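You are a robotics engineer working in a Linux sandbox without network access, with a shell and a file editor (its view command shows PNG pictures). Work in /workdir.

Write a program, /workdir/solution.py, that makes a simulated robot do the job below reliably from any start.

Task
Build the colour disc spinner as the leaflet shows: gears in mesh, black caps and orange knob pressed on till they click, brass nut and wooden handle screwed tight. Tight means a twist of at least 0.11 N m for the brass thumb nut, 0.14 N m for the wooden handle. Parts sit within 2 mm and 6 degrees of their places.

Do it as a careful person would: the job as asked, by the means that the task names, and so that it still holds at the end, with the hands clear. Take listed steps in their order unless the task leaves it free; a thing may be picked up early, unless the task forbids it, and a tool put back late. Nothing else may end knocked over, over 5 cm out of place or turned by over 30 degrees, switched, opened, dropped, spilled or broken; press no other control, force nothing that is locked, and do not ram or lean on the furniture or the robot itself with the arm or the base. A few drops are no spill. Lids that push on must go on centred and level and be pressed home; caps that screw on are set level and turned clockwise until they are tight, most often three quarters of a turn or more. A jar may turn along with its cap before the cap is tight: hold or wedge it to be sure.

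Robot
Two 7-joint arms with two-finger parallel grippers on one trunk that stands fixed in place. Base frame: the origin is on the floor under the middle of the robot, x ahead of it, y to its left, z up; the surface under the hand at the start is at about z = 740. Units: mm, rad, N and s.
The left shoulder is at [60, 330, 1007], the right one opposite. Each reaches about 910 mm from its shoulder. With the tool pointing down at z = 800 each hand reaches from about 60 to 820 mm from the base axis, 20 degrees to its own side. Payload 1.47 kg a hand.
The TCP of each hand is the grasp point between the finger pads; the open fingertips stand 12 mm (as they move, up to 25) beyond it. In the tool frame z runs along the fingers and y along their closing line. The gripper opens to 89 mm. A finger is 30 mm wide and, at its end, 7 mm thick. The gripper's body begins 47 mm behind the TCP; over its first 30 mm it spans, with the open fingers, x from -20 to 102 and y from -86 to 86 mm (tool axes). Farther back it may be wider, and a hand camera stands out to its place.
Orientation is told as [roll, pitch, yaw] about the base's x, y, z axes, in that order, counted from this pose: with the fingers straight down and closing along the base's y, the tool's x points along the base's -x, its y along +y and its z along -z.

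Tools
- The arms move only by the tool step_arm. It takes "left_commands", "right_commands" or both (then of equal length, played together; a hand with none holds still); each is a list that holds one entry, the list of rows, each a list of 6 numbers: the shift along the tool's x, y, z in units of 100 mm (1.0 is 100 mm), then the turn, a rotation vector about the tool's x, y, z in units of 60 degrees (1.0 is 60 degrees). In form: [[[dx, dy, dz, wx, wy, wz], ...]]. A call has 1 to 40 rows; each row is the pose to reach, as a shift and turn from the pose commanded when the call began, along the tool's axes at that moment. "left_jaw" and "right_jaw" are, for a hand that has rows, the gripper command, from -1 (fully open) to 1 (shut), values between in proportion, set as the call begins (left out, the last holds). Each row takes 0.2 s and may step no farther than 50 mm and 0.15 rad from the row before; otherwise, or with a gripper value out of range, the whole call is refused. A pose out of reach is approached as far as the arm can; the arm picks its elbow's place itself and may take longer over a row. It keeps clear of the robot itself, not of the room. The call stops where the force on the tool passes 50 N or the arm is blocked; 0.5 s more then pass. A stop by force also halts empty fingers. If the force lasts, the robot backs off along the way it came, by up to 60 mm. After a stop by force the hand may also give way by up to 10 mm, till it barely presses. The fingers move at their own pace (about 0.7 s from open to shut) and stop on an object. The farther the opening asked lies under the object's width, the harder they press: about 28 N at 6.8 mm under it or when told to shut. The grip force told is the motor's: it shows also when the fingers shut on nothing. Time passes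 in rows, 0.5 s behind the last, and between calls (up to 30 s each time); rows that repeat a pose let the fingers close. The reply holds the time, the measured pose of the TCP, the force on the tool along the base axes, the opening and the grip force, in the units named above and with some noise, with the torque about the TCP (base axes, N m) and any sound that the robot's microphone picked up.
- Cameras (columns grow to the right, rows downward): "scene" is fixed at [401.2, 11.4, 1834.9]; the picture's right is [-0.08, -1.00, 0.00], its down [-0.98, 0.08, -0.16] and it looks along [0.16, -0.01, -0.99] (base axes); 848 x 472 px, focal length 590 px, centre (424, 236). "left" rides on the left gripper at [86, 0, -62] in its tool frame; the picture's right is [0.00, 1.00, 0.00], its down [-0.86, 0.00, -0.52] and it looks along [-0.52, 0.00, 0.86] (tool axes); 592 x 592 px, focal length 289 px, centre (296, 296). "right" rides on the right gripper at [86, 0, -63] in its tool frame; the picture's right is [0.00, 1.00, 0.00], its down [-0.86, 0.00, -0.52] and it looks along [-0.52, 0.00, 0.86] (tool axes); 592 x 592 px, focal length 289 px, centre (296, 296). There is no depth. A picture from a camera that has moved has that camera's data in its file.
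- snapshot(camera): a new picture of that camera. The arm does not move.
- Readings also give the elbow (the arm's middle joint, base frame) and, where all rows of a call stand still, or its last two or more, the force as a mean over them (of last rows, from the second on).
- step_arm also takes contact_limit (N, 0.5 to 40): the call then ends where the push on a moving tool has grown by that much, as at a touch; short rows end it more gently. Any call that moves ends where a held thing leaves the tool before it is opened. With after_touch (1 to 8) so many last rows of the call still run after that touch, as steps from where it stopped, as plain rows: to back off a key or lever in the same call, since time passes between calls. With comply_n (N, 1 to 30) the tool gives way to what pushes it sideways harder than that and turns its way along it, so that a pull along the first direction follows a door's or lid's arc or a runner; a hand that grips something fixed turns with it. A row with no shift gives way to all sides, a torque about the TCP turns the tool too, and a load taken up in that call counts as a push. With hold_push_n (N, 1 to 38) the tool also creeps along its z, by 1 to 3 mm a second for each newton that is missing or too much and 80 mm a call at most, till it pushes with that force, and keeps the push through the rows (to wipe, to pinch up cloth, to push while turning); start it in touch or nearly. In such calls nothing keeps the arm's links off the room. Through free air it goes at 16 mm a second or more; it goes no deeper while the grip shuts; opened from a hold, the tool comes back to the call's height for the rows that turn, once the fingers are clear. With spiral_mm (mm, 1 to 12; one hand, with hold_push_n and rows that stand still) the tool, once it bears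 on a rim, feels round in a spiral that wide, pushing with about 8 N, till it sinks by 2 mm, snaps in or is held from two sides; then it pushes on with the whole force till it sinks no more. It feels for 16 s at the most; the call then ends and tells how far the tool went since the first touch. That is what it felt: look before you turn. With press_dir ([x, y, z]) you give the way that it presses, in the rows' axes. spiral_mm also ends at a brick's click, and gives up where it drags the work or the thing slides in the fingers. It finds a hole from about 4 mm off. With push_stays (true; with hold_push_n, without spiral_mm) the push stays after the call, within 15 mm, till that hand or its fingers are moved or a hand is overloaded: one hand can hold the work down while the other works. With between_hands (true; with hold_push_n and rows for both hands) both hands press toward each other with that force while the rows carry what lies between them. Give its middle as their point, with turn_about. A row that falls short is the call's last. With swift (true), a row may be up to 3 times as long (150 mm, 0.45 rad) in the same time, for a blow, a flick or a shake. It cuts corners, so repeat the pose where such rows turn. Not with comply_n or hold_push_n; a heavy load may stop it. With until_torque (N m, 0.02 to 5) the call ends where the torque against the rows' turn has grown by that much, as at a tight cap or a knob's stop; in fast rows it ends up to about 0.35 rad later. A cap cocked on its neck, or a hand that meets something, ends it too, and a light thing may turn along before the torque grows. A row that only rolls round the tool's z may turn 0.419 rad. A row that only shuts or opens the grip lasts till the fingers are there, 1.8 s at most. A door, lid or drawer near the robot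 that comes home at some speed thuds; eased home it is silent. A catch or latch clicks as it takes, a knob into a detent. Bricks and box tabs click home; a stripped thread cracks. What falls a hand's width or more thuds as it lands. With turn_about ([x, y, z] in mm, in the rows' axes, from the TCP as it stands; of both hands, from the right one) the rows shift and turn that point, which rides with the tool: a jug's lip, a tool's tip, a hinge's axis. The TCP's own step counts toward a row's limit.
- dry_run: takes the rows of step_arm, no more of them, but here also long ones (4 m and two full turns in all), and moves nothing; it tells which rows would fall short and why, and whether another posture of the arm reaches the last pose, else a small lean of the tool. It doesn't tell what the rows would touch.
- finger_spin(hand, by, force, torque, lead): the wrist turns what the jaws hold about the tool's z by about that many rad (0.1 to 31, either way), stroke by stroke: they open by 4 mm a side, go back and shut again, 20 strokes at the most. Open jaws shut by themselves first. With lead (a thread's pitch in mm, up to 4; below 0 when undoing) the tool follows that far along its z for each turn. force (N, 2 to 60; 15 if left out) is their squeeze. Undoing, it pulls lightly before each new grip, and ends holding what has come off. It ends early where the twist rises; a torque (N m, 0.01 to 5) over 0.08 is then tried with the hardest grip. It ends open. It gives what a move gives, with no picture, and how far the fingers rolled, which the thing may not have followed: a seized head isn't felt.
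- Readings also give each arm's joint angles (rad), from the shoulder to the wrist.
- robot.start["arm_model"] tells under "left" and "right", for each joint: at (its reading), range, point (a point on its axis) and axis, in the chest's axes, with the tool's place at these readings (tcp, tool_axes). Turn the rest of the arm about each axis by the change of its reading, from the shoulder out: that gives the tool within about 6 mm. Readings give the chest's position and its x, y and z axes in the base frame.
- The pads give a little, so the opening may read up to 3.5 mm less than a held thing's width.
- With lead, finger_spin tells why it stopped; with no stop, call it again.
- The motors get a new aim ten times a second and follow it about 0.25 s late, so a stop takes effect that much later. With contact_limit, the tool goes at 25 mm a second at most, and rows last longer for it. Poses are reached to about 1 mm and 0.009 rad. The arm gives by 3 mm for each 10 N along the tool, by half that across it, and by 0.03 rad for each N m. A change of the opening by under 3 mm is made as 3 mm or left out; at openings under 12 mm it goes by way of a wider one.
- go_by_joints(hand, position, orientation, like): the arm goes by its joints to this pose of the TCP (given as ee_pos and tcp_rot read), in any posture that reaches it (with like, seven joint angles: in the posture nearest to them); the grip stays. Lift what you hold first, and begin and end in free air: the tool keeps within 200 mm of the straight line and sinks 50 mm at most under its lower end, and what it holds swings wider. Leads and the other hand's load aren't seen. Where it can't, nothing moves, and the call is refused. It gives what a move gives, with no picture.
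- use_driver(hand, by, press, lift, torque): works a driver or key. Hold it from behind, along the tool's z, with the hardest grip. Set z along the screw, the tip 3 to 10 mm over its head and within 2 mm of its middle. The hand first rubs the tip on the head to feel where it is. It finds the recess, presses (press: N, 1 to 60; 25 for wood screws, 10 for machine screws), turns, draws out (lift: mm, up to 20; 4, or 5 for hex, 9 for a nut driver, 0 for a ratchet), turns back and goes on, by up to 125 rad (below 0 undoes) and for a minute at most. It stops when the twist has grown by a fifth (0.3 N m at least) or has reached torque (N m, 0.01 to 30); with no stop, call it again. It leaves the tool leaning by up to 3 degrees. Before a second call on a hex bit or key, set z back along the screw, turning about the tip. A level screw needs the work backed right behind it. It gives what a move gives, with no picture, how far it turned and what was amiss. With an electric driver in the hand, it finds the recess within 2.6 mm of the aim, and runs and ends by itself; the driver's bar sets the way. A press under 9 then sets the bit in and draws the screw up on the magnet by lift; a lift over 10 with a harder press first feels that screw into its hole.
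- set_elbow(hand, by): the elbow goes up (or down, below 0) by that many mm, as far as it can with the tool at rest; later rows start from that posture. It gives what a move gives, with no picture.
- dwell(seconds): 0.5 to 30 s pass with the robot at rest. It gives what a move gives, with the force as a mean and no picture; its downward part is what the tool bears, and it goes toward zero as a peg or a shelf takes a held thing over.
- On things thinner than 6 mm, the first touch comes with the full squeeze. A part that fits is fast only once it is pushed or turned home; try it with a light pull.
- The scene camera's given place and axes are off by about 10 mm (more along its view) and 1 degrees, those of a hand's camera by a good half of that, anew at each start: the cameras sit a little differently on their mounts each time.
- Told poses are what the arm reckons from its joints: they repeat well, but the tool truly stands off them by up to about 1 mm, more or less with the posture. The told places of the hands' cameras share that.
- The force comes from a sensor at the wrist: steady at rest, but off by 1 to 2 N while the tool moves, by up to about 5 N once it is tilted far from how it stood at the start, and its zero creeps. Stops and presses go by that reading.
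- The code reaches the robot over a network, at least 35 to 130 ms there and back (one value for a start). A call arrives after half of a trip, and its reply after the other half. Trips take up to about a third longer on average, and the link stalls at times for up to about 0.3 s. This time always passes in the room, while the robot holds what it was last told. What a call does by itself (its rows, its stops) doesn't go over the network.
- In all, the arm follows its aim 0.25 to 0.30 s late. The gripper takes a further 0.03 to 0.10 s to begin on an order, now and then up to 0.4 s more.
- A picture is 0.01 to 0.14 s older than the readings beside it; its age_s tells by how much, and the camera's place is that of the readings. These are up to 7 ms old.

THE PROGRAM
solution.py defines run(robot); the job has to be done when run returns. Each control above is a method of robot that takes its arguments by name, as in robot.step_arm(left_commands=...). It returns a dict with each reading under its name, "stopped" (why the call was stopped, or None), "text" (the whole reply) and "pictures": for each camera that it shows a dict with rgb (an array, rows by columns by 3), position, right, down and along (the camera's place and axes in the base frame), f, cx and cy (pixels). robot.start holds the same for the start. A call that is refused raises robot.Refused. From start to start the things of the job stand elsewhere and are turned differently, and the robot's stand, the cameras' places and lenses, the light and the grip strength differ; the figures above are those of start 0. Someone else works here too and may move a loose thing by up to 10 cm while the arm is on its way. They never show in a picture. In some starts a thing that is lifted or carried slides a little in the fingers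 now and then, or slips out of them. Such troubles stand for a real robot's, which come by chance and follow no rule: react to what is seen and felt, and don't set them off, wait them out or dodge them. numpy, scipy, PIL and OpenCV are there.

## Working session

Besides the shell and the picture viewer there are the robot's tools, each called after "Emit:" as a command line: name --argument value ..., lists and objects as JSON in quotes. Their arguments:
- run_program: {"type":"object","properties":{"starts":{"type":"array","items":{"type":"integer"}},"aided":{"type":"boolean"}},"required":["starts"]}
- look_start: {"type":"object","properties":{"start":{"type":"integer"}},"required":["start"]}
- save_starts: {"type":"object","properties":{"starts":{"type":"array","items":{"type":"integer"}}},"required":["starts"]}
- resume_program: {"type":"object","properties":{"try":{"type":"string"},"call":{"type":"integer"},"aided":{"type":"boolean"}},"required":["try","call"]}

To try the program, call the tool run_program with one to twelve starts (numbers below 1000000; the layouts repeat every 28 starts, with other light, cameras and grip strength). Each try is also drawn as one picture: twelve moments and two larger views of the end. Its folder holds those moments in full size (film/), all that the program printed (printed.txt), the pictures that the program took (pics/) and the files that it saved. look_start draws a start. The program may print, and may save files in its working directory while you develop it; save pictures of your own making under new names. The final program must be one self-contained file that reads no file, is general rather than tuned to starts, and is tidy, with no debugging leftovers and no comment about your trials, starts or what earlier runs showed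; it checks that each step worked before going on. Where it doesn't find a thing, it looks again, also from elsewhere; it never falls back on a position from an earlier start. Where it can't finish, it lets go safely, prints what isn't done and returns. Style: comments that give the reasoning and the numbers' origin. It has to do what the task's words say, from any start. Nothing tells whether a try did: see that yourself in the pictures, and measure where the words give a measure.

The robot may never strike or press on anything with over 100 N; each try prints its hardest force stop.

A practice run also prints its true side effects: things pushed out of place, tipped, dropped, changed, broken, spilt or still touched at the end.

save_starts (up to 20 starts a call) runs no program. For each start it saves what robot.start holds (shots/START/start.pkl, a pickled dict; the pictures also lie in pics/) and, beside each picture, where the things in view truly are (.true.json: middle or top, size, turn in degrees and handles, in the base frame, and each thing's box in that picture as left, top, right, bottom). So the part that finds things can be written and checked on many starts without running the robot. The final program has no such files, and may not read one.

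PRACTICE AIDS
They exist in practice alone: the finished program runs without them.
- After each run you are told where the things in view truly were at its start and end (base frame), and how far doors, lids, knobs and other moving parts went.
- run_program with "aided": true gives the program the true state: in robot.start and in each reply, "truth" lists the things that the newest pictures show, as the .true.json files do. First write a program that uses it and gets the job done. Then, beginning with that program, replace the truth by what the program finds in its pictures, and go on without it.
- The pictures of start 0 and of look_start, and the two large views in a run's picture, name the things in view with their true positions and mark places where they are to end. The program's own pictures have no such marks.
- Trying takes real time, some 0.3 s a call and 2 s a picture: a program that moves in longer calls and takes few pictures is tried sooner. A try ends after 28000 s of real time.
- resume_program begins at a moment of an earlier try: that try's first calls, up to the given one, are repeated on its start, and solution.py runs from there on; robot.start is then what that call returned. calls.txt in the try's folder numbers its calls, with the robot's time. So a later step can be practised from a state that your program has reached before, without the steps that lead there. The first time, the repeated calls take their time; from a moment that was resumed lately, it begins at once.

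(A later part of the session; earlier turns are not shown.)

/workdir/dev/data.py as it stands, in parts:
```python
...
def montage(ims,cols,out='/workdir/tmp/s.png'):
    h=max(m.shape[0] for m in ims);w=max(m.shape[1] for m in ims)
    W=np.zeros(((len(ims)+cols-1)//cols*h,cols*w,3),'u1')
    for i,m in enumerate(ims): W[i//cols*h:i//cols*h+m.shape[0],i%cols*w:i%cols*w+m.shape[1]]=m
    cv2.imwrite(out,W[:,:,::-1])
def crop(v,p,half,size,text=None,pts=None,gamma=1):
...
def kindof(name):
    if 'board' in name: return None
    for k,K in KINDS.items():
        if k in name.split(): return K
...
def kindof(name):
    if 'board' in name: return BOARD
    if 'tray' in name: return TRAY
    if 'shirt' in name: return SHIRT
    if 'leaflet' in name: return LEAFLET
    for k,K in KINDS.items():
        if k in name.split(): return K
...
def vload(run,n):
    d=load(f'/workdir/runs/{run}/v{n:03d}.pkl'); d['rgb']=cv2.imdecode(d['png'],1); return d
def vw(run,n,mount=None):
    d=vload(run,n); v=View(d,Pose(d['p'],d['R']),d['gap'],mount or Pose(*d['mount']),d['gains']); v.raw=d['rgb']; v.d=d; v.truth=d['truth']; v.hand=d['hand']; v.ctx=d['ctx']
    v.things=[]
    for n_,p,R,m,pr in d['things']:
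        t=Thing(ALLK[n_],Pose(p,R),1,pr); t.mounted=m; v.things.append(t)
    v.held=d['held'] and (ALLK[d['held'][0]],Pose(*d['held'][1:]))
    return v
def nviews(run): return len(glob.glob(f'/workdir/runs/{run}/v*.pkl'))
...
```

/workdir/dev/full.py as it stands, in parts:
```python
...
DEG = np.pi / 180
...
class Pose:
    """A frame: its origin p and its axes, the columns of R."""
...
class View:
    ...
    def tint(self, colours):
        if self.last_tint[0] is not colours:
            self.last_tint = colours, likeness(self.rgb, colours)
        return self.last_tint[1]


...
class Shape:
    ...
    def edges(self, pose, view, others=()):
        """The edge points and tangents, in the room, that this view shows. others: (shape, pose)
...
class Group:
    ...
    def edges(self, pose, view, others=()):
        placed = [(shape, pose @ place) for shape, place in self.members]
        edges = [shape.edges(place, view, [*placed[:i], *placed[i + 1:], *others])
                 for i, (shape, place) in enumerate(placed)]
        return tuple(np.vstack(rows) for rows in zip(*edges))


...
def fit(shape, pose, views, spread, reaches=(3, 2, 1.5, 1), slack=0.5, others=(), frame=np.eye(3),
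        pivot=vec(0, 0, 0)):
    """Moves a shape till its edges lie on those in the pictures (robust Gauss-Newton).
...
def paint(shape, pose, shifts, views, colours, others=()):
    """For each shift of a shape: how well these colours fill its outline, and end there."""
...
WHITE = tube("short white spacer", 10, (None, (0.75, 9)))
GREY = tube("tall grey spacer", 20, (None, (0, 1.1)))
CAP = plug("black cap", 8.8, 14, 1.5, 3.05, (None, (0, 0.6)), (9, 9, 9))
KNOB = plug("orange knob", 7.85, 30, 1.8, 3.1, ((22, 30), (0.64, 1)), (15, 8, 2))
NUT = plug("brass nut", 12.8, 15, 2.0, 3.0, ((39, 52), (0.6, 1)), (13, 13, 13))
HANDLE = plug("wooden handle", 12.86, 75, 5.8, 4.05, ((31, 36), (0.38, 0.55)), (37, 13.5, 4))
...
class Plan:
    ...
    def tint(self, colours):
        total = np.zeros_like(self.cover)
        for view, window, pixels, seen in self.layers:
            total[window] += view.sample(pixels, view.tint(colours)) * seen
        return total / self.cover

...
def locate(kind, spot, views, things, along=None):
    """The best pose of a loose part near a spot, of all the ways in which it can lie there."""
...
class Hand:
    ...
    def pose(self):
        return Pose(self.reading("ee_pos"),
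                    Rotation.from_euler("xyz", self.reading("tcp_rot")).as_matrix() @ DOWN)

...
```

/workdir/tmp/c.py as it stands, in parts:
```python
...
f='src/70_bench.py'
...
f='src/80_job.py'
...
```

Emit:
run_program --starts '[2,4,5,6,7,10,19,22,25]' --aided true

```text
start 2: the program ran to its end; ended at 1348 s after 596 calls; force stops 0; side effects: none; picture: runs/021_start2/film.png
truly, at the start (base frame, mm): spinner base middle [670.0, -46.0, 793.0], turned 110.0 degrees; short white spacer middle [543.0, 325.0, 745.0], turned 55.0 degrees; short white spacer middle [573.0, 285.0, 761.0], turned 33.0 degrees; tall grey spacer middle [696.0, 185.0, 766.0], turned -117.0 degrees; yellow double gear middle [766.0, 184.0, 771.0], turned 3.0 degrees; green pinion middle [608.0, 155.0, 787.0], turned 45.0 degrees; red crank gear middle [686.0, 344.0, 767.0], turned -93.0 degrees; rainbow disc middle [720.0, -298.0, 763.0], turned -90.0 degrees; black axle cap middle [585.0, -230.0, 763.0], turned -172.0 degrees; black axle cap middle [684.0, -377.0, 763.0], turned -176.0 degrees; orange crank knob middle [777.0, -468.0, 748.0], turned -103.0 degrees; brass thumb nut middle [715.0, -446.0, 763.0], turned -19.0 degrees; wooden handle middle [666.0, -446.0, 769.0], turned 59.0 degrees; disc parts board middle [680.0, -338.0, 748.0], turned -90.0 degrees; blue cloth middle [661.0, -558.0, 766.0], its own corners [[783.0, -555.0, 745.0], [676.0, -595.0, 745.0], [540.0, -585.0, 764.0], [673.0, -565.0, 792.0]], 20% lying open; gear parts board middle [680.0, 238.0, 748.0], turned -90.0 degrees
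truly, at the end (base frame, mm): spinner base middle [369.0, -1.0, 793.0], turned 89.0 degrees; yellow double gear middle [369.0, 27.0, 787.0], turned -103.0 degrees; green pinion middle [370.0, 82.0, 803.0], turned -4.0 degrees; red crank gear middle [368.0, -36.0, 793.0], turned -3.0 degrees; rainbow disc middle [369.0, 82.0, 827.0], turned 86.0 degrees; black axle cap middle [368.0, -36.0, 810.0], turned -120.0 degrees; black axle cap middle [369.0, 27.0, 810.0], turned -68.0 degrees; orange crank knob middle [336.0, -34.0, 805.0], turned 169.0 degrees; brass thumb nut middle [370.0, 82.0, 843.0], turned 86.0 degrees; wooden handle middle [367.0, -123.0, 800.0], turned -54.0 degrees; blue cloth middle [661.0, -580.0, 765.0], its own corners [[783.0, -576.0, 745.0], [675.0, -616.0, 745.0], [542.0, -613.0, 759.0], [672.0, -587.0, 793.0]], 20% lying open; orange t-shirt middle [695.0, 505.0, 746.0], its own corners (two of the hem, then the upper outer ends) [[861.0, 629.0, 742.0], [528.0, 629.0, 742.0], [626.0, 526.0, 745.0], [763.0, 522.0, 745.0]], the middle of its top edge [695.0, 605.0, 746.0], 49% lying open; disc parts board middle [681.0, -317.0, 748.0], turned -90.0 degrees; grey tray middle [685.0, -607.0, 752.0], turned -180.0 degrees; gear parts board middle [680.0, 238.0, 748.0], turned -90.0 degrees
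yellow double gear on the middle axle: the left hand was stopped on its way: stopped in row 9 (left hand): the held thing left the tool; the commanded pose is now the measured one
rainbow disc on the long axle: it has slid in the fingers
rainbow disc on the long axle: it slipped out of the fingers
The spinner is built.

start 4: the program ran to its end; ended at 749 s after 328 calls; force stops 0; side effects: none; picture: runs/021_start4/film.png
truly, at the start (base frame, mm): spinner base middle [647.0, 15.0, 793.0], turned 14.0 degrees; short white spacer middle [784.0, 309.0, 750.0], turned 71.0 degrees; short white spacer middle [627.0, 265.0, 761.0], turned -135.0 degrees; tall grey spacer middle [669.0, 180.0, 766.0], turned 45.0 degrees; yellow double gear middle [754.0, 218.0, 771.0], turned 102.0 degrees; green pinion middle [573.0, 455.0, 760.0], turned -175.0 degrees; red crank gear middle [686.0, 389.0, 767.0], turned -96.0 degrees; rainbow disc middle [731.0, -269.0, 763.0], turned -161.0 degrees; black axle cap middle [560.0, -354.0, 747.0], turned -23.0 degrees; black axle cap middle [578.0, -234.0, 763.0], turned -83.0 degrees; orange crank knob middle [621.0, -274.0, 764.0], turned -176.0 degrees; brass thumb nut middle [533.0, -300.0, 747.0], turned -94.0 degrees; wooden handle middle [801.0, -415.0, 753.0], turned -84.0 degrees; gear parts board middle [664.0, 288.0, 748.0], turned -88.0 degrees; disc parts board middle [680.0, -288.0, 748.0], turned -90.0 degrees
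truly, at the end (base frame, mm): spinner base middle [369.0, -1.0, 793.0], turned 90.0 degrees; short white spacer middle [492.0, 212.0, 750.0], turned -28.0 degrees; short white spacer middle [369.0, 28.0, 767.0], turned 152.0 degrees; tall grey spacer middle [369.0, -36.0, 772.0], turned -160.0 degrees; yellow double gear middle [754.0, 218.0, 771.0], turned 102.0 degrees; green pinion middle [573.0, 455.0, 760.0], turned -175.0 degrees; red crank gear middle [686.0, 389.0, 767.0], turned -96.0 degrees; rainbow disc middle [731.0, -269.0, 763.0], turned -161.0 degrees; black axle cap middle [560.0, -354.0, 747.0], turned -23.0 degrees; black axle cap middle [578.0, -234.0, 763.0], turned -83.0 degrees; orange crank knob middle [621.0, -274.0, 764.0], turned -176.0 degrees; brass thumb nut middle [533.0, -300.0, 747.0], turned -94.0 degrees; wooden handle middle [368.0, -123.0, 800.0], turned 126.0 degrees; blue cloth middle [661.0, -531.0, 765.0], its own corners [[783.0, -527.0, 745.0], [676.0, -567.0, 745.0], [543.0, -564.0, 759.0], [673.0, -538.0, 793.0]], 20% lying open; grey tray middle [686.0, -558.0, 752.0], turned -180.0 degrees; gear parts board middle [664.0, 288.0, 748.0], turned -88.0 degrees
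tall grey spacer on the first axle: it catches 11 mm over its place
tall grey spacer on the first axle: it has slid in the fingers
short white spacer on the long axle: the left hand finds no free way to [793. 272. 816.]
short white spacer on the long axle: the left hand finds no free way to [793. 273. 816.]
short white spacer on the long axle: the left hand finds no free way to [791. 343. 816.]
short white spacer on the long axle: the left hand finds no free way to [791. 344. 816.]
short white spacer on the long axle: the left hand finds no free way to [793. 273. 816.]
short white spacer on the long axle: the left hand finds no free way to [793. 274. 816.]
short white spacer on the long axle: the left hand finds no free way to [791. 343. 816.]
short white spacer on the long axle: the left hand finds no free way to [791. 343. 816.]
short white spacer on the long axle: the left hand finds no free way to [793. 274. 816.]
short white spacer on the long axle: the left hand finds no free way to [793. 273. 816.]
short white spacer on the long axle: the left hand finds no free way to [791. 343. 816.]
short white spacer on the long axle: the left hand was stopped on its way: stopped in row 12 (left hand): the held thing left the tool; the commanded pose is now the measured one
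Stopped: short white spacer on the long axle could not be done. Not done: short white spacer on the long axle, yellow double gear on the middle axle, green pinion on the long axle, red crank gear on the first axle, black cap on the first axle, black cap on the middle axle, orange knob on the crank pin, rainbow disc on the long axle, brass nut on the long axle.

start 5: the program ran to its end; ended at 1046 s after 397 calls; force stops 0; side effects: none; picture: runs/021_start5/film.png
truly, at the start (base frame, mm): spinner base middle [557.0, -93.0, 793.0], turned -3.0 degrees; short white spacer middle [623.0, 191.0, 761.0], turned -104.0 degrees; short white spacer middle [555.0, 193.0, 761.0], turned -149.0 degrees; tall grey spacer middle [760.0, 106.0, 750.0], turned -89.0 degrees; yellow double gear middle [669.0, 80.0, 769.0], turned 85.0 degrees; green pinion middle [560.0, 289.0, 787.0], turned 79.0 degrees; red crank gear middle [664.0, 283.0, 767.0], turned 76.0 degrees; rainbow disc middle [675.0, -336.0, 763.0], turned -83.0 degrees; black axle cap middle [559.0, -340.0, 763.0], turned 158.0 degrees; black axle cap middle [556.0, -224.0, 747.0], turned -72.0 degrees; orange crank knob middle [667.0, -432.0, 764.0], turned 144.0 degrees; brass thumb nut middle [710.0, -417.0, 763.0], turned -150.0 degrees; wooden handle middle [746.0, -481.0, 769.0], turned 39.0 degrees; gear parts board middle [632.0, 203.0, 748.0], turned -90.0 degrees; disc parts board middle [640.0, -380.0, 748.0], turned -83.0 degrees
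truly, at the end (base frame, mm): spinner base middle [369.0, -1.0, 793.0], turned 90.0 degrees; short white spacer middle [370.0, 81.0, 767.0], turned -174.0 degrees; yellow double gear middle [370.0, 27.0, 787.0], turned -46.0 degrees; green pinion middle [369.0, 82.0, 803.0], turned 5.0 degrees; red crank gear middle [369.0, -36.0, 793.0], turned -1.0 degrees; rainbow disc middle [369.0, 81.0, 827.0], turned 6.0 degrees; brass thumb nut middle [370.0, 82.0, 843.0], turned 8.0 degrees; wooden handle middle [368.0, -123.0, 800.0], turned -67.0 degrees; orange t-shirt middle [645.0, 455.0, 746.0], its own corners (two of the hem, then the upper outer ends) [[811.0, 579.0, 742.0], [478.0, 579.0, 742.0], [576.0, 476.0, 745.0], [713.0, 472.0, 745.0]], the middle of its top edge [645.0, 555.0, 746.0], 49% lying open; blue cloth middle [611.0, -608.0, 766.0], its own corners [[733.0, -605.0, 745.0], [626.0, -645.0, 745.0], [490.0, -635.0, 764.0], [623.0, -615.0, 792.0]], 20% lying open; disc parts board middle [640.0, -380.0, 748.0], turned -83.0 degrees; grey tray middle [635.0, -635.0, 752.0], turned -180.0 degrees; gear parts board middle [632.0, 203.0, 748.0], turned -90.0 degrees
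The spinner is built.

start 6: the program ran to its end; ended at 678 s after 289 calls; force stops 0; side effects: none; picture: runs/021_start6/film.png
truly, at the start (base frame, mm): spinner base middle [602.0, -141.0, 793.0], turned 13.0 degrees; short white spacer middle [544.0, 281.0, 745.0], turned -18.0 degrees; short white spacer middle [566.0, 204.0, 750.0], turned 119.0 degrees; tall grey spacer middle [644.0, 296.0, 766.0], turned 107.0 degrees; yellow double gear middle [692.0, 96.0, 771.0], turned -62.0 degrees; green pinion middle [503.0, 81.0, 755.0], turned 75.0 degrees; red crank gear middle [743.0, 264.0, 767.0], turned -37.0 degrees; rainbow disc middle [714.0, -349.0, 763.0], turned -89.0 degrees; black axle cap middle [526.0, -313.0, 747.0], turned -114.0 degrees; black axle cap middle [568.0, -399.0, 763.0], turned 142.0 degrees; orange crank knob middle [577.0, -459.0, 764.0], turned 122.0 degrees; brass thumb nut middle [689.0, -484.0, 763.0], turned 97.0 degrees; wooden handle middle [550.0, -501.0, 753.0], turned -154.0 degrees; gear parts board middle [686.0, 193.0, 748.0], turned -90.0 degrees
truly, at the end (base frame, mm): spinner base middle [343.0, -1.0, 793.0], turned 90.0 degrees; short white spacer middle [544.0, 281.0, 745.0], turned -18.0 degrees; short white spacer middle [566.0, 204.0, 750.0], turned 119.0 degrees; tall grey spacer middle [644.0, 296.0, 766.0], turned 107.0 degrees; yellow double gear middle [692.0, 96.0, 771.0], turned -62.0 degrees; green pinion middle [503.0, 81.0, 755.0], turned 75.0 degrees; red crank gear middle [743.0, 264.0, 767.0], turned -37.0 degrees; rainbow disc middle [714.0, -349.0, 763.0], turned -89.0 degrees; black axle cap middle [526.0, -313.0, 747.0], turned -114.0 degrees; black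 axle cap middle [568.0, -399.0, 763.0], turned 142.0 degrees; orange crank knob middle [577.0, -459.0, 764.0], turned 122.0 degrees; brass thumb nut middle [689.0, -484.0, 763.0], turned 97.0 degrees; wooden handle middle [369.0, -260.0, 777.0], turned 163.0 degrees; disc parts board middle [675.0, -390.0, 748.0], turned -89.0 degrees; blue cloth middle [661.0, -611.0, 766.0], its own corners [[783.0, -604.0, 745.0], [677.0, -648.0, 745.0], [541.0, -641.0, 764.0], [673.0, -618.0, 792.0]], 20% lying open; orange t-shirt middle [695.0, 455.0, 746.0], its own corners (two of the hem, then the upper outer ends) [[861.0, 579.0, 742.0], [528.0, 579.0, 742.0], [626.0, 476.0, 745.0], [763.0, 472.0, 745.0]], the middle of its top edge [695.0, 555.0, 746.0], 49% lying open
truly, parts that move: teal box inner wall turns from 90 (shut) to 0 (open) degrees: 0 at the start, 0 to 0 on the way, 0 at the end
wooden handle on the stud: it isn't at [ 370. -260.  777.]
wooden handle on the stud: it isn't at [ 645. -521.  753.]
wooden handle on the stud: it isn't at [ 270. -179.  753.]
wooden handle on the stud: it doesn't look as expected from over the grasp
wooden handle on the stud: it doesn't look as expected from over the grasp
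wooden handle on the stud: the fingers shut to 0 mm instead of 26 mm
wooden handle on the stud: it doesn't look as expected from over the grasp
wooden handle on the stud: the fingers shut to 0 mm instead of 75 mm
wooden handle on the stud: the fingers shut to 0 mm instead of 75 mm
wooden handle on the stud: it doesn't look as expected from over the grasp
wooden handle on the stud: it doesn't look as expected from over the grasp
wooden handle on the stud: it doesn't look as expected from over the grasp
Stopped: wooden handle on the stud could not be done. Not done: wooden handle on the stud, tall grey spacer on the first axle, short white spacer on the middle axle, short white spacer on the long axle, yellow double gear on the middle axle, green pinion on the long axle, red crank gear on the first axle, black cap on the first axle, black cap on the middle axle, orange knob on the crank pin, rainbow disc on the long axle, brass nut on the long axle.

start 7: the program ran to its end; ended at 1567 s after 661 calls; force stops 0; side effects: none; picture: runs/021_start7/film.png
truly, at the start (base frame, mm): spinner base middle [618.0, -5.0, 793.0], turned -154.0 degrees; short white spacer middle [655.0, 324.0, 761.0], turned 14.0 degrees; short white spacer middle [822.0, 206.0, 745.0], turned -129.0 degrees; tall grey spacer middle [628.0, 409.0, 766.0], turned 100.0 degrees; yellow double gear middle [697.0, 219.0, 771.0], turned -100.0 degrees; green pinion middle [528.0, 413.0, 755.0], turned 88.0 degrees; red crank gear middle [755.0, 382.0, 767.0], turned 96.0 degrees; rainbow disc middle [764.0, -226.0, 763.0], turned -178.0 degrees; black axle cap middle [695.0, -366.0, 763.0], turned 176.0 degrees; black axle cap middle [596.0, -420.0, 749.0], turned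 7.0 degrees; orange crank knob middle [689.0, -425.0, 748.0], turned -86.0 degrees; brass thumb nut middle [592.0, -326.0, 763.0], turned 51.0 degrees; wooden handle middle [779.0, -331.0, 769.0], turned -165.0 degrees; disc parts board middle [680.0, -288.0, 748.0], turned -90.0 degrees; gear parts board middle [685.0, 300.0, 748.0], turned -94.0 degrees
truly, at the end (base frame, mm): spinner base middle [370.0, 0.0, 793.0], turned 90.0 degrees; yellow double gear middle [370.0, 29.0, 787.0], turned -112.0 degrees; green pinion middle [369.0, 83.0, 803.0], turned 78.0 degrees; red crank gear middle [370.0, -35.0, 793.0], turned -10.0 degrees; rainbow disc middle [369.0, 83.0, 827.0], turned -102.0 degrees; black axle cap middle [369.0, 29.0, 810.0], turned -166.0 degrees; black axle cap middle [370.0, -35.0, 810.0], turned -123.0 degrees; orange crank knob middle [338.0, -29.0, 805.0], turned 98.0 degrees; brass thumb nut middle [369.0, 83.0, 843.0], turned 86.0 degrees; wooden handle middle [370.0, -122.0, 800.0], turned 180.0 degrees; blue cloth middle [663.0, -530.0, 766.0], its own corners [[784.0, -521.0, 745.0], [679.0, -566.0, 745.0], [543.0, -561.0, 764.0], [676.0, -536.0, 792.0]], 20% lying open; grey tray middle [688.0, -555.0, 752.0], turned -177.0 degrees; orange t-shirt middle [695.0, 555.0, 746.0], its own corners (two of the hem, then the upper outer ends) [[861.0, 679.0, 742.0], [528.0, 679.0, 742.0], [626.0, 576.0, 745.0], [763.0, 572.0, 745.0]], the middle of its top edge [695.0, 655.0, 746.0], 49% lying open; gear parts board middle [685.0, 300.0, 748.0], turned -94.0 degrees; disc parts board middle [680.0, -288.0, 748.0], turned -90.0 degrees
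wooden handle on the stud: the right hand was stopped on its way: stopped in row 4 (right hand): the held thing left the tool; the commanded pose is now the measured one
wooden handle on the stud: it isn't at [704. 290. 769.]
wooden handle on the stud: it isn't at [239. -70. 753.]
short white spacer on the middle axle: it isn't at [ 230. -142.  750.]
short white spacer on the long axle: the fingers met something 3 mm short of the grasp
rainbow disc on the long axle: it slipped out of the fingers
The spinner is built.

start 10: the program ran to its end; ended at 981 s after 389 calls; force stops 0; side effects: none; picture: runs/021_start10/film.png
truly, at the start (base frame, mm): spinner base middle [638.0, 96.0, 793.0], turned 168.0 degrees; short white spacer middle [586.0, 541.0, 745.0], turned -30.0 degrees; short white spacer middle [613.0, 379.0, 761.0], turned -94.0 degrees; tall grey spacer middle [646.0, 539.0, 750.0], turned -39.0 degrees; yellow double gear middle [758.0, 301.0, 771.0], turned 16.0 degrees; green pinion middle [614.0, 451.0, 787.0], turned -173.0 degrees; red crank gear middle [588.0, 300.0, 767.0], turned -180.0 degrees; rainbow disc middle [717.0, -132.0, 763.0], turned -94.0 degrees; black axle cap middle [589.0, -67.0, 763.0], turned 97.0 degrees; black axle cap middle [577.0, -132.0, 763.0], turned -124.0 degrees; orange crank knob middle [639.0, -293.0, 756.0], turned 177.0 degrees; brass thumb nut middle [758.0, -268.0, 763.0], turned -44.0 degrees; wooden handle middle [624.0, -149.0, 769.0], turned -157.0 degrees
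truly, at the end (base frame, mm): spinner base middle [368.0, -1.0, 793.0], turned 89.0 degrees; yellow double gear middle [368.0, 27.0, 787.0], turned 10.0 degrees; green pinion middle [369.0, 81.0, 803.0], turned 123.0 degrees; red crank gear middle [367.0, -36.0, 793.0], turned -178.0 degrees; rainbow disc middle [370.0, 81.0, 827.0], turned 123.0 degrees; black axle cap middle [368.0, 27.0, 810.0], turned 145.0 degrees; black axle cap middle [367.0, -36.0, 810.0], turned -65.0 degrees; orange crank knob middle [399.0, -35.0, 805.0], turned -88.0 degrees; brass thumb nut middle [369.0, 81.0, 843.0], turned -26.0 degrees; wooden handle middle [366.0, -123.0, 800.0], turned -98.0 degrees; blue cloth middle [661.0, -409.0, 766.0], its own corners [[783.0, -405.0, 745.0], [675.0, -445.0, 745.0], [540.0, -435.0, 764.0], [673.0, -415.0, 792.0]], 20% lying open; gear parts board middle [678.0, 382.0, 748.0], turned -93.0 degrees; grey tray middle [685.0, -435.0, 752.0], turned 180.0 degrees; orange t-shirt middle [695.0, 655.0, 746.0], its own corners (two of the hem, then the upper outer ends) [[861.0, 779.0, 742.0], [529.0, 779.0, 742.0], [626.0, 676.0, 745.0], [764.0, 671.0, 745.0]], the middle of its top edge [695.0, 755.0, 746.0], 49% lying open
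wooden handle on the stud: it has slid in the fingers
black cap on the first axle: it isn't at [ 576. -134.  763.]
The spinner is built.

start 19: the program ran to its end; ended at 1233 s after 500 calls; force stops 0; side effects: none; picture: runs/021_start19/film.png
truly, at the start (base frame, mm): spinner base middle [569.0, 12.0, 793.0], turned 173.0 degrees; short white spacer middle [556.0, 369.0, 750.0], turned 2.0 degrees; short white spacer middle [513.0, 300.0, 750.0], turned -81.0 degrees; tall grey spacer middle [593.0, 309.0, 766.0], turned 46.0 degrees; yellow double gear middle [680.0, 178.0, 771.0], turned -90.0 degrees; green pinion middle [527.0, 146.0, 787.0], turned 51.0 degrees; red crank gear middle [675.0, 293.0, 767.0], turned -90.0 degrees; rainbow disc middle [691.0, -334.0, 763.0], turned 101.0 degrees; black axle cap middle [596.0, -346.0, 763.0], turned -6.0 degrees; black axle cap middle [638.0, -205.0, 747.0], turned -8.0 degrees; orange crank knob middle [560.0, -288.0, 764.0], turned 176.0 degrees; brass thumb nut middle [635.0, -447.0, 763.0], turned 50.0 degrees; wooden handle middle [553.0, -449.0, 769.0], turned -80.0 degrees; disc parts board middle [637.0, -344.0, 748.0], turned -93.0 degrees; gear parts board middle [630.0, 238.0, 748.0], turned -90.0 degrees; blue cloth middle [611.0, -558.0, 766.0], its own corners [[733.0, -555.0, 745.0], [626.0, -595.0, 745.0], [490.0, -585.0, 764.0], [623.0, -565.0, 792.0]], 20% lying open
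truly, at the end (base frame, mm): spinner base middle [368.0, -2.0, 793.0], turned 90.0 degrees; yellow double gear middle [369.0, 26.0, 787.0], turned -114.0 degrees; green pinion middle [369.0, 81.0, 803.0], turned 52.0 degrees; red crank gear middle [368.0, -37.0, 793.0], turned -10.0 degrees; rainbow disc middle [369.0, 81.0, 827.0], turned 141.0 degrees; black axle cap middle [368.0, -37.0, 810.0], turned 91.0 degrees; black axle cap middle [368.0, 26.0, 810.0], turned 66.0 degrees; orange crank knob middle [337.0, -31.0, 805.0], turned -35.0 degrees; brass thumb nut middle [369.0, 81.0, 843.0], turned -45.0 degrees; wooden handle middle [368.0, -124.0, 800.0], turned -111.0 degrees; blue cloth middle [611.0, -558.0, 766.0], its own corners [[733.0, -555.0, 745.0], [626.0, -595.0, 745.0], [490.0, -585.0, 764.0], [623.0, -565.0, 792.0]], 20% lying open; orange t-shirt middle [645.0, 505.0, 746.0], its own corners (two of the hem, then the upper outer ends) [[811.0, 629.0, 742.0], [478.0, 629.0, 742.0], [576.0, 526.0, 745.0], [713.0, 522.0, 745.0]], the middle of its top edge [645.0, 605.0, 746.0], 49% lying open; disc parts board middle [637.0, -344.0, 748.0], turned -93.0 degrees; grey tray middle [635.0, -585.0, 752.0], turned -180.0 degrees; gear parts board middle [651.0, 238.0, 748.0], turned -90.0 degrees
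short white spacer on the middle axle: the left hand was stopped on its way: stopped in row 14 (left hand): the held thing left the tool; the commanded pose is now the measured one
brass nut on the long axle: it has slid in the fingers
The spinner is built.

start 22: the program ran to its end; ended at 1120 s after 477 calls; force stops 0; side effects: none; picture: runs/021_start22/film.png
truly, at the start (base frame, mm): spinner base middle [545.0, -72.0, 793.0], turned -156.0 degrees; short white spacer middle [522.0, 259.0, 761.0], turned 112.0 degrees; short white spacer middle [749.0, 179.0, 750.0], turned -78.0 degrees; tall grey spacer middle [540.0, 219.0, 766.0], turned -27.0 degrees; yellow double gear middle [680.0, 144.0, 771.0], turned -87.0 degrees; green pinion middle [571.0, 124.0, 787.0], turned -87.0 degrees; red crank gear middle [741.0, 272.0, 765.0], turned -89.0 degrees; rainbow disc middle [687.0, -317.0, 763.0], turned -97.0 degrees; black axle cap middle [731.0, -431.0, 763.0], turned -55.0 degrees; black axle cap middle [637.0, -457.0, 763.0], turned 128.0 degrees; orange crank knob middle [540.0, -316.0, 764.0], turned -139.0 degrees; brass thumb nut middle [530.0, -372.0, 763.0], turned -174.0 degrees; wooden handle middle [573.0, -438.0, 769.0], turned 154.0 degrees; gear parts board middle [627.0, 202.0, 748.0], turned -87.0 degrees; disc parts board middle [642.0, -351.0, 748.0], turned -97.0 degrees
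truly, at the end (base frame, mm): spinner base middle [367.0, -1.0, 793.0], turned 90.0 degrees; yellow double gear middle [367.0, 27.0, 787.0], turned -127.0 degrees; green pinion middle [367.0, 82.0, 803.0], turned -140.0 degrees; red crank gear middle [366.0, -36.0, 793.0], turned 178.0 degrees; rainbow disc middle [366.0, 82.0, 827.0], turned -140.0 degrees; black axle cap middle [367.0, 27.0, 810.0], turned 52.0 degrees; black axle cap middle [367.0, -36.0, 810.0], turned 165.0 degrees; orange crank knob middle [398.0, -37.0, 805.0], turned 163.0 degrees; brass thumb nut middle [367.0, 81.0, 843.0], turned -62.0 degrees; wooden handle middle [366.0, -123.0, 800.0], turned -41.0 degrees; orange t-shirt middle [645.0, 455.0, 746.0], its own corners (two of the hem, then the upper outer ends) [[811.0, 579.0, 742.0], [478.0, 579.0, 742.0], [576.0, 476.0, 745.0], [713.0, 472.0, 745.0]], the middle of its top edge [645.0, 555.0, 746.0], 49% lying open; blue cloth middle [611.0, -608.0, 766.0], its own corners [[733.0, -605.0, 745.0], [626.0, -645.0, 745.0], [490.0, -635.0, 764.0], [623.0, -615.0, 792.0]], 20% lying open; disc parts board middle [642.0, -351.0, 748.0], turned -97.0 degrees; grey tray middle [635.0, -635.0, 752.0], turned -180.0 degrees; gear parts board middle [627.0, 202.0, 748.0], turned -87.0 degrees
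tall grey spacer on the first axle: it isn't at [538. 219. 765.]
short white spacer on the long axle: the left hand was stopped on its way: stopped in row 26 (left hand): the held thing left the tool; the commanded pose is now the measured one
short white spacer on the long axle: it has slid in the fingers
short white spacer on the long axle: the left hand was stopped on its way: stopped in row 11 (left hand): the held thing left the tool; the commanded pose is now the measured one
The spinner is built.

start 25: the program ran to its end; ended at 1022 s after 405 calls; force stops 0; side effects: none; picture: runs/021_start25/film.png
truly, at the start (base frame, mm): spinner base middle [610.0, -48.0, 793.0], turned 20.0 degrees; short white spacer middle [633.0, 163.0, 761.0], turned 70.0 degrees; short white spacer middle [678.0, 158.0, 761.0], turned 127.0 degrees; tall grey spacer middle [654.0, 272.0, 766.0], turned -64.0 degrees; yellow double gear middle [744.0, 215.0, 771.0], turned 97.0 degrees; green pinion middle [516.0, 247.0, 756.0], turned -93.0 degrees; red crank gear middle [735.0, 321.0, 767.0], turned -87.0 degrees; rainbow disc middle [749.0, -249.0, 763.0], turned 1.0 degrees; black axle cap middle [487.0, -212.0, 749.0], turned -55.0 degrees; black axle cap middle [588.0, -376.0, 763.0], turned -110.0 degrees; orange crank knob middle [558.0, -302.0, 748.0], turned 14.0 degrees; brass thumb nut middle [582.0, -432.0, 763.0], turned -78.0 degrees; wooden handle middle [747.0, -384.0, 769.0], turned -117.0 degrees; gear parts board middle [693.0, 263.0, 748.0], turned -87.0 degrees; disc parts board middle [680.0, -338.0, 748.0], turned -90.0 degrees
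truly, at the end (base frame, mm): spinner base middle [369.0, -2.0, 793.0], turned 89.0 degrees; yellow double gear middle [369.0, 27.0, 787.0], turned 69.0 degrees; green pinion middle [370.0, 81.0, 803.0], turned -16.0 degrees; red crank gear middle [369.0, -37.0, 793.0], turned 0.0 degrees; rainbow disc middle [370.0, 80.0, 827.0], turned 164.0 degrees; black axle cap middle [368.0, -37.0, 810.0], turned 169.0 degrees; black axle cap middle [369.0, 27.0, 810.0], turned -2.0 degrees; orange crank knob middle [337.0, -37.0, 805.0], turned 70.0 degrees; brass thumb nut middle [370.0, 81.0, 843.0], turned -41.0 degrees; wooden handle middle [367.0, -124.0, 800.0], turned 146.0 degrees; blue cloth middle [661.0, -558.0, 766.0], its own corners [[783.0, -555.0, 745.0], [676.0, -595.0, 745.0], [540.0, -585.0, 764.0], [673.0, -565.0, 792.0]], 20% lying open; disc parts board middle [680.0, -338.0, 748.0], turned -90.0 degrees; orange t-shirt middle [695.0, 505.0, 746.0], its own corners (two of the hem, then the upper outer ends) [[861.0, 629.0, 742.0], [528.0, 629.0, 742.0], [626.0, 526.0, 745.0], [763.0, 522.0, 745.0]], the middle of its top edge [695.0, 605.0, 746.0], 49% lying open; grey tray middle [685.0, -585.0, 752.0], turned -180.0 degrees; gear parts board middle [693.0, 263.0, 748.0], turned -87.0 degrees
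tall grey spacer on the first axle: it catches 39 mm over its place
The spinner is built.
```

```bash
cd /workdir
ls runs/021_start5 | grep -v "^v"; echo; W=200 dev/lg 021_start6 | sed -n 7,42p; echo; grep -A19 -m2 "> survey" runs/021_start6/log.txt | grep -v mount | cut -c1-110 | tail -19
```

```text
calls.txt
film
film.png
log.txt
pics
printed.txt
solution.py

[ 101.9 #56] attempt =========== wooden handle on the stud
[ 101.9 #56] inspect wooden handle [ 548.35 -500.95  752.89] tilt 90 az 116 yaw 25.9 s=0.55
[ 113.5 #61]   -> inspect wooden handle [ 550.78 -500.86  753.44] tilt 92 az 116 yaw 27.1 s=0.46| true d=[0.78 0.14 0.44] tilt 90 yaw -154.0 foot 735.0 cpu 2.5
[ 113.5 #61] take right [ 545.69 -503.75  775.27] off-vertical 16 grip [34.47  0.   25.68] slant [-1.    0.   -0.09] lean -5 cost 22.1 gap 36
[ 126.5 #67] stage {}
[ 140.5 #72] inspect wooden handle [ 371.15 -259.84  753.55] tilt 90 az -80 yaw 2.3 s=0.46
[ 149.4 #77]   -> inspect wooden handle [ 369.05 -260.66  753.5 ] tilt 91 az -80 yaw 10.1 s=0.38| true d=[1.05 0.34 0.5 ] tilt 90 yaw 10.0 foot 736.0 cpu 0.5
[ 149.4 #77] take right [ 369.73 -264.52  771.46] off-vertical 21 grip [-32.51   0.    31.  ] slant [ 0.94  0.   -0.34] lean -70 cost 11.0 gap 40
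[ 158.3 #83] stage {}
[ 172.5 #88] inspect wooden handle [ 370.32 -260.42  777.11] tilt 0 az 52 yaw -80.1 s=0.38
[ 181.0 #92]   !! inspect it isn't at [ 370. -260.  777.]
[ 182.2 #93] survey 
[ 217.5 #122]   -> survey 
[ 217.5 #122] inspect wooden handle [ 644.9  -521.08  753.01] tilt 90 az 2 yaw -110.4 s=0.27
[ 256.1 #127]   !! inspect it isn't at [ 645. -521.  753.]
[ 259.2 #128] survey 
[ 300.1 #159]   -> survey 
[ 300.1 #159] inspect wooden handle [ 269.99 -178.89  752.86] tilt 90 az 90 yaw -0.5 s=0.35
[ 340.8 #164]   !! inspect it isn't at [ 270. -179.  753.]
[ 344.3 #165] survey 
[ 383.5 #195]   -> survey 
[ 383.5 #195] inspect wooden handle [271.4  -34.32 752.9 ] tilt 90 az 90 yaw 0.1 s=0.28
[ 424.8 #200]   -> inspect wooden handle [263.71 -41.96 768.41] tilt 114 az 94 yaw 4.2 s=0.31 propped| true d=[-105.29  218.04   -8.59] tilt 0 yaw 163.0 foot 740.0 cpu 2.2
[ 424.8 #200] take right [263.86 -44.16 791.8 ] off-vertical 39 grip [-19.92   0.    26.62] slant [ 0.97  0.   -0.26] lean -70 cost 13.2 gap 40
[ 437.3 #203]   !! take it doesn't look as expected from over the grasp
[ 438.8 #204] inspect wooden handle [263.71 -41.96 768.41] tilt 114 az 94 yaw 4.2 s=0.31 propped
[ 448.9 #209]   -> inspect wooden handle [260.09 -30.41 752.8 ] tilt 90 az 90 yaw 0.2 s=0.34| true d=[-108.91  229.59  -24.2 ] tilt 0 yaw 163.0 foot 740.0 cpu 2.0
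[ 448.9 #209] take right [254.41 -27.48 773.96] off-vertical 21 grip [-33.42   0.    31.62] slant [ 0.97  0.   -0.26] lean -70 cost 12.4 gap 32
[ 460.5 #212]   !! take it doesn't look as expected from over the grasp
[ 462.2 #213] inspect wooden handle [260.09 -30.41 752.8 ] tilt 90 az 90 yaw 0.2 s=0.34
[ 471.7 #218]   -> inspect wooden handle [260.19 -27.09 752.84] tilt 90 az -90 yaw 0.1 s=0.36| true d=[-108.81  232.91  -24.16] tilt 0 yaw 163.0 foot 740.0 cpu 2.2
[ 471.7 #218] take right [254.28 -30.36 774.92] off-vertical 21 grip [-33.42   0.    32.62] slant [ 0.97  0.   -0.26] lean -70 cost 13.3 gap 32
[ 484.5 #224]   !! take the fingers shut to 0 mm instead of 26 mm
[ 486.7 #225] inspect wooden handle [260.19 -27.09 752.84] tilt 90 az -90 yaw 0.1 s=0.36
[ 496.2 #230]   -> inspect wooden handle [260.16 -12.53 752.86] tilt 90 az 90 yaw 0.1 s=0.35| true d=[-108.84  247.47  -24.14] tilt 0 yaw 163.0 foot 740.0 cpu 2.1
[ 496.2 #230] take right [254.19  13.31 774.92] off-vertical 21 grip [-55.25   0.    38.47] slant [ 0.97  0.   -0.26] lean -70 cost 14.0 gap 32

--
[ 217.5 #122]   -> survey 
        base [342.9   -0.3  750.47] tilt 0 az 1 yaw 90.0 s=0.80
        board [ 674.34 -390.18  748.  ] tilt 0 az 9 yaw 91.3 s=0.83
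        board [686.58 192.95 748.  ] tilt 0 az 126 yaw 90.1 s=0.75
        tray [ 683.52 -639.05  752.5 ] tilt 0 az -23 yaw 1.5 s=0.67
        leaflet [ 821.02 -115.95  740.  ] tilt 70 az 179 yaw -90.7 s=0.74
        shirt [697.48 455.77 745.  ] tilt 0 az 86 yaw 179.3 s=0.35
        red crank gear [743.42 264.26 765.78] tilt 0 az -148 yaw -0.6 s=0.84
        rainbow disc [ 713.86 -349.55  762.72] tilt 0 az 55 yaw 2.0 s=0.68
        yellow double gear [691.96  95.71 770.72] tilt 0 az -159 yaw -1.7 s=0.70
        green pinion [502.93  81.14 755.28] tilt 101 az 165 yaw 94.0 s=0.72
        orange knob [ 576.46 -459.73  764.14] tilt 90 az 32 yaw -58.6 s=0.73
        brass nut [ 687.86 -485.15  763.39] tilt 0 az 87 yaw 0.0 s=0.64
        black cap [ 525.12 -313.48  746.82] tilt 178 az -85 yaw -179.8 s=0.61
        black cap [ 567.41 -399.24  762.82] tilt 0 az 142 yaw -0.0 s=0.48
        short white spacer [544.68 281.33 744.54] tilt 0 az 173 yaw -0.0 s=0.68
        short white spacer [566.42 203.38 749.23] tilt 38 az -179 yaw -0.1 s=0.67 propped
        wooden handle [ 644.9  -521.08  753.01] tilt 90 az 2 yaw -110.4 s=0.27
```

View /workdir/runs/021_start5/film.png

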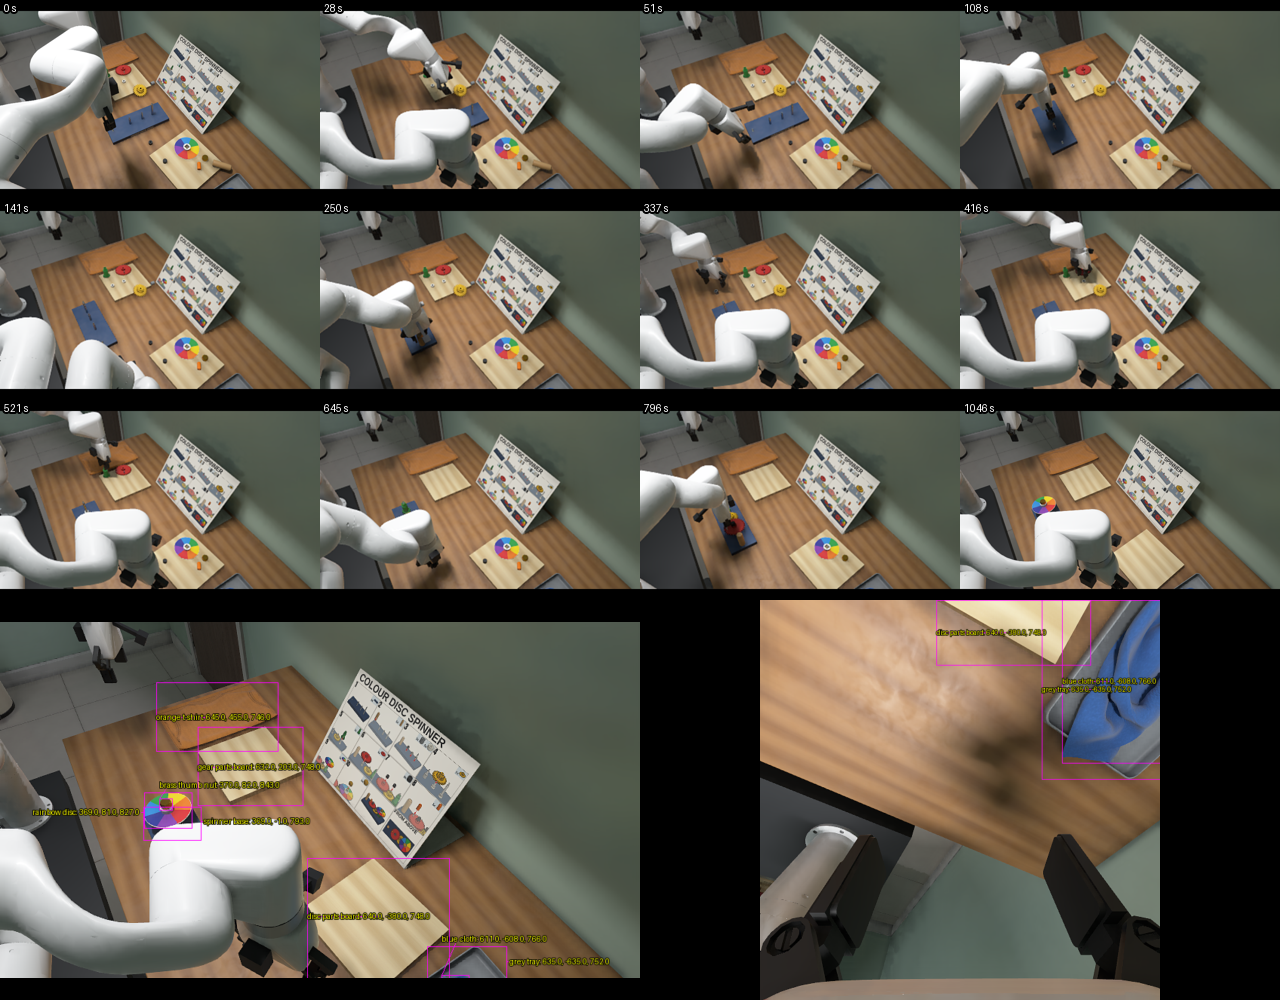

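```bash
cd /workdir && cat > tmp/a.py <<'EOF'
from data import *
v=vw('021_start5',nviews('021_start5')-1)
print([(q['name'][:14],q['centre']) for q in v.truth if kindof(q['name']) in (CAP,KNOB,NUT,WHITE,GREY)])
r='021_start6'
ns=[n for n in range(40) if vload(r,n)['ctx']=='inspect'];print(ns)
V=[vw(r,n) for n in ns[4:6]]
t=[t for t in V[0].things if t.kind is HANDLE][0];oth=[o for o in V[0].things if o is not t]
s=locate(HANDLE,t.middle,V,oth);print(s.score,s.middle,s.pose.tilt/DEG)
P=Pose([369,-260,740]);f=fit(HANDLE.shape,P,V,[3,3,.4,.015,.015,.15]);print(f.score,f.weakest,paint(HANDLE.shape,f.pose,np.zeros((1,3)),V,HANDLE.colours))
ims=[]
for v in V:
    ims+=[crop(v,t.middle,110,380),crop(v,t.middle,110,380,pts=[(HANDLE.shape.edges(f.pose,v)[0],(255,0,255))])]
    v.raw=np.uint8(np.dstack([v.tint(HANDLE.colours)*255]*3));ims.append(crop(v,t.middle,110,380))
montage(ims,3)
EOF
dev/py tmp/a.py | cut -c1-400
```

```text
[('short white sp', [370.0, 81.0, 767.0]), ('tall grey spac', [369.0, -36.0, 772.0]), ('black axle cap', [369.0, 27.0, 810.0]), ('black axle cap', [369.0, -36.0, 810.0]), ('orange crank k', [337.0, -35.0, 805.0]), ('brass thumb nu', [370.0, 82.0, 843.0])]
[19, 20, 22, 23, 25, 26]
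0.25603952721742435 [ 369.28 -259.37  777.93] 0.31456282497879967
0.45452549982029933 0.35960172404231594 [0.1]
```

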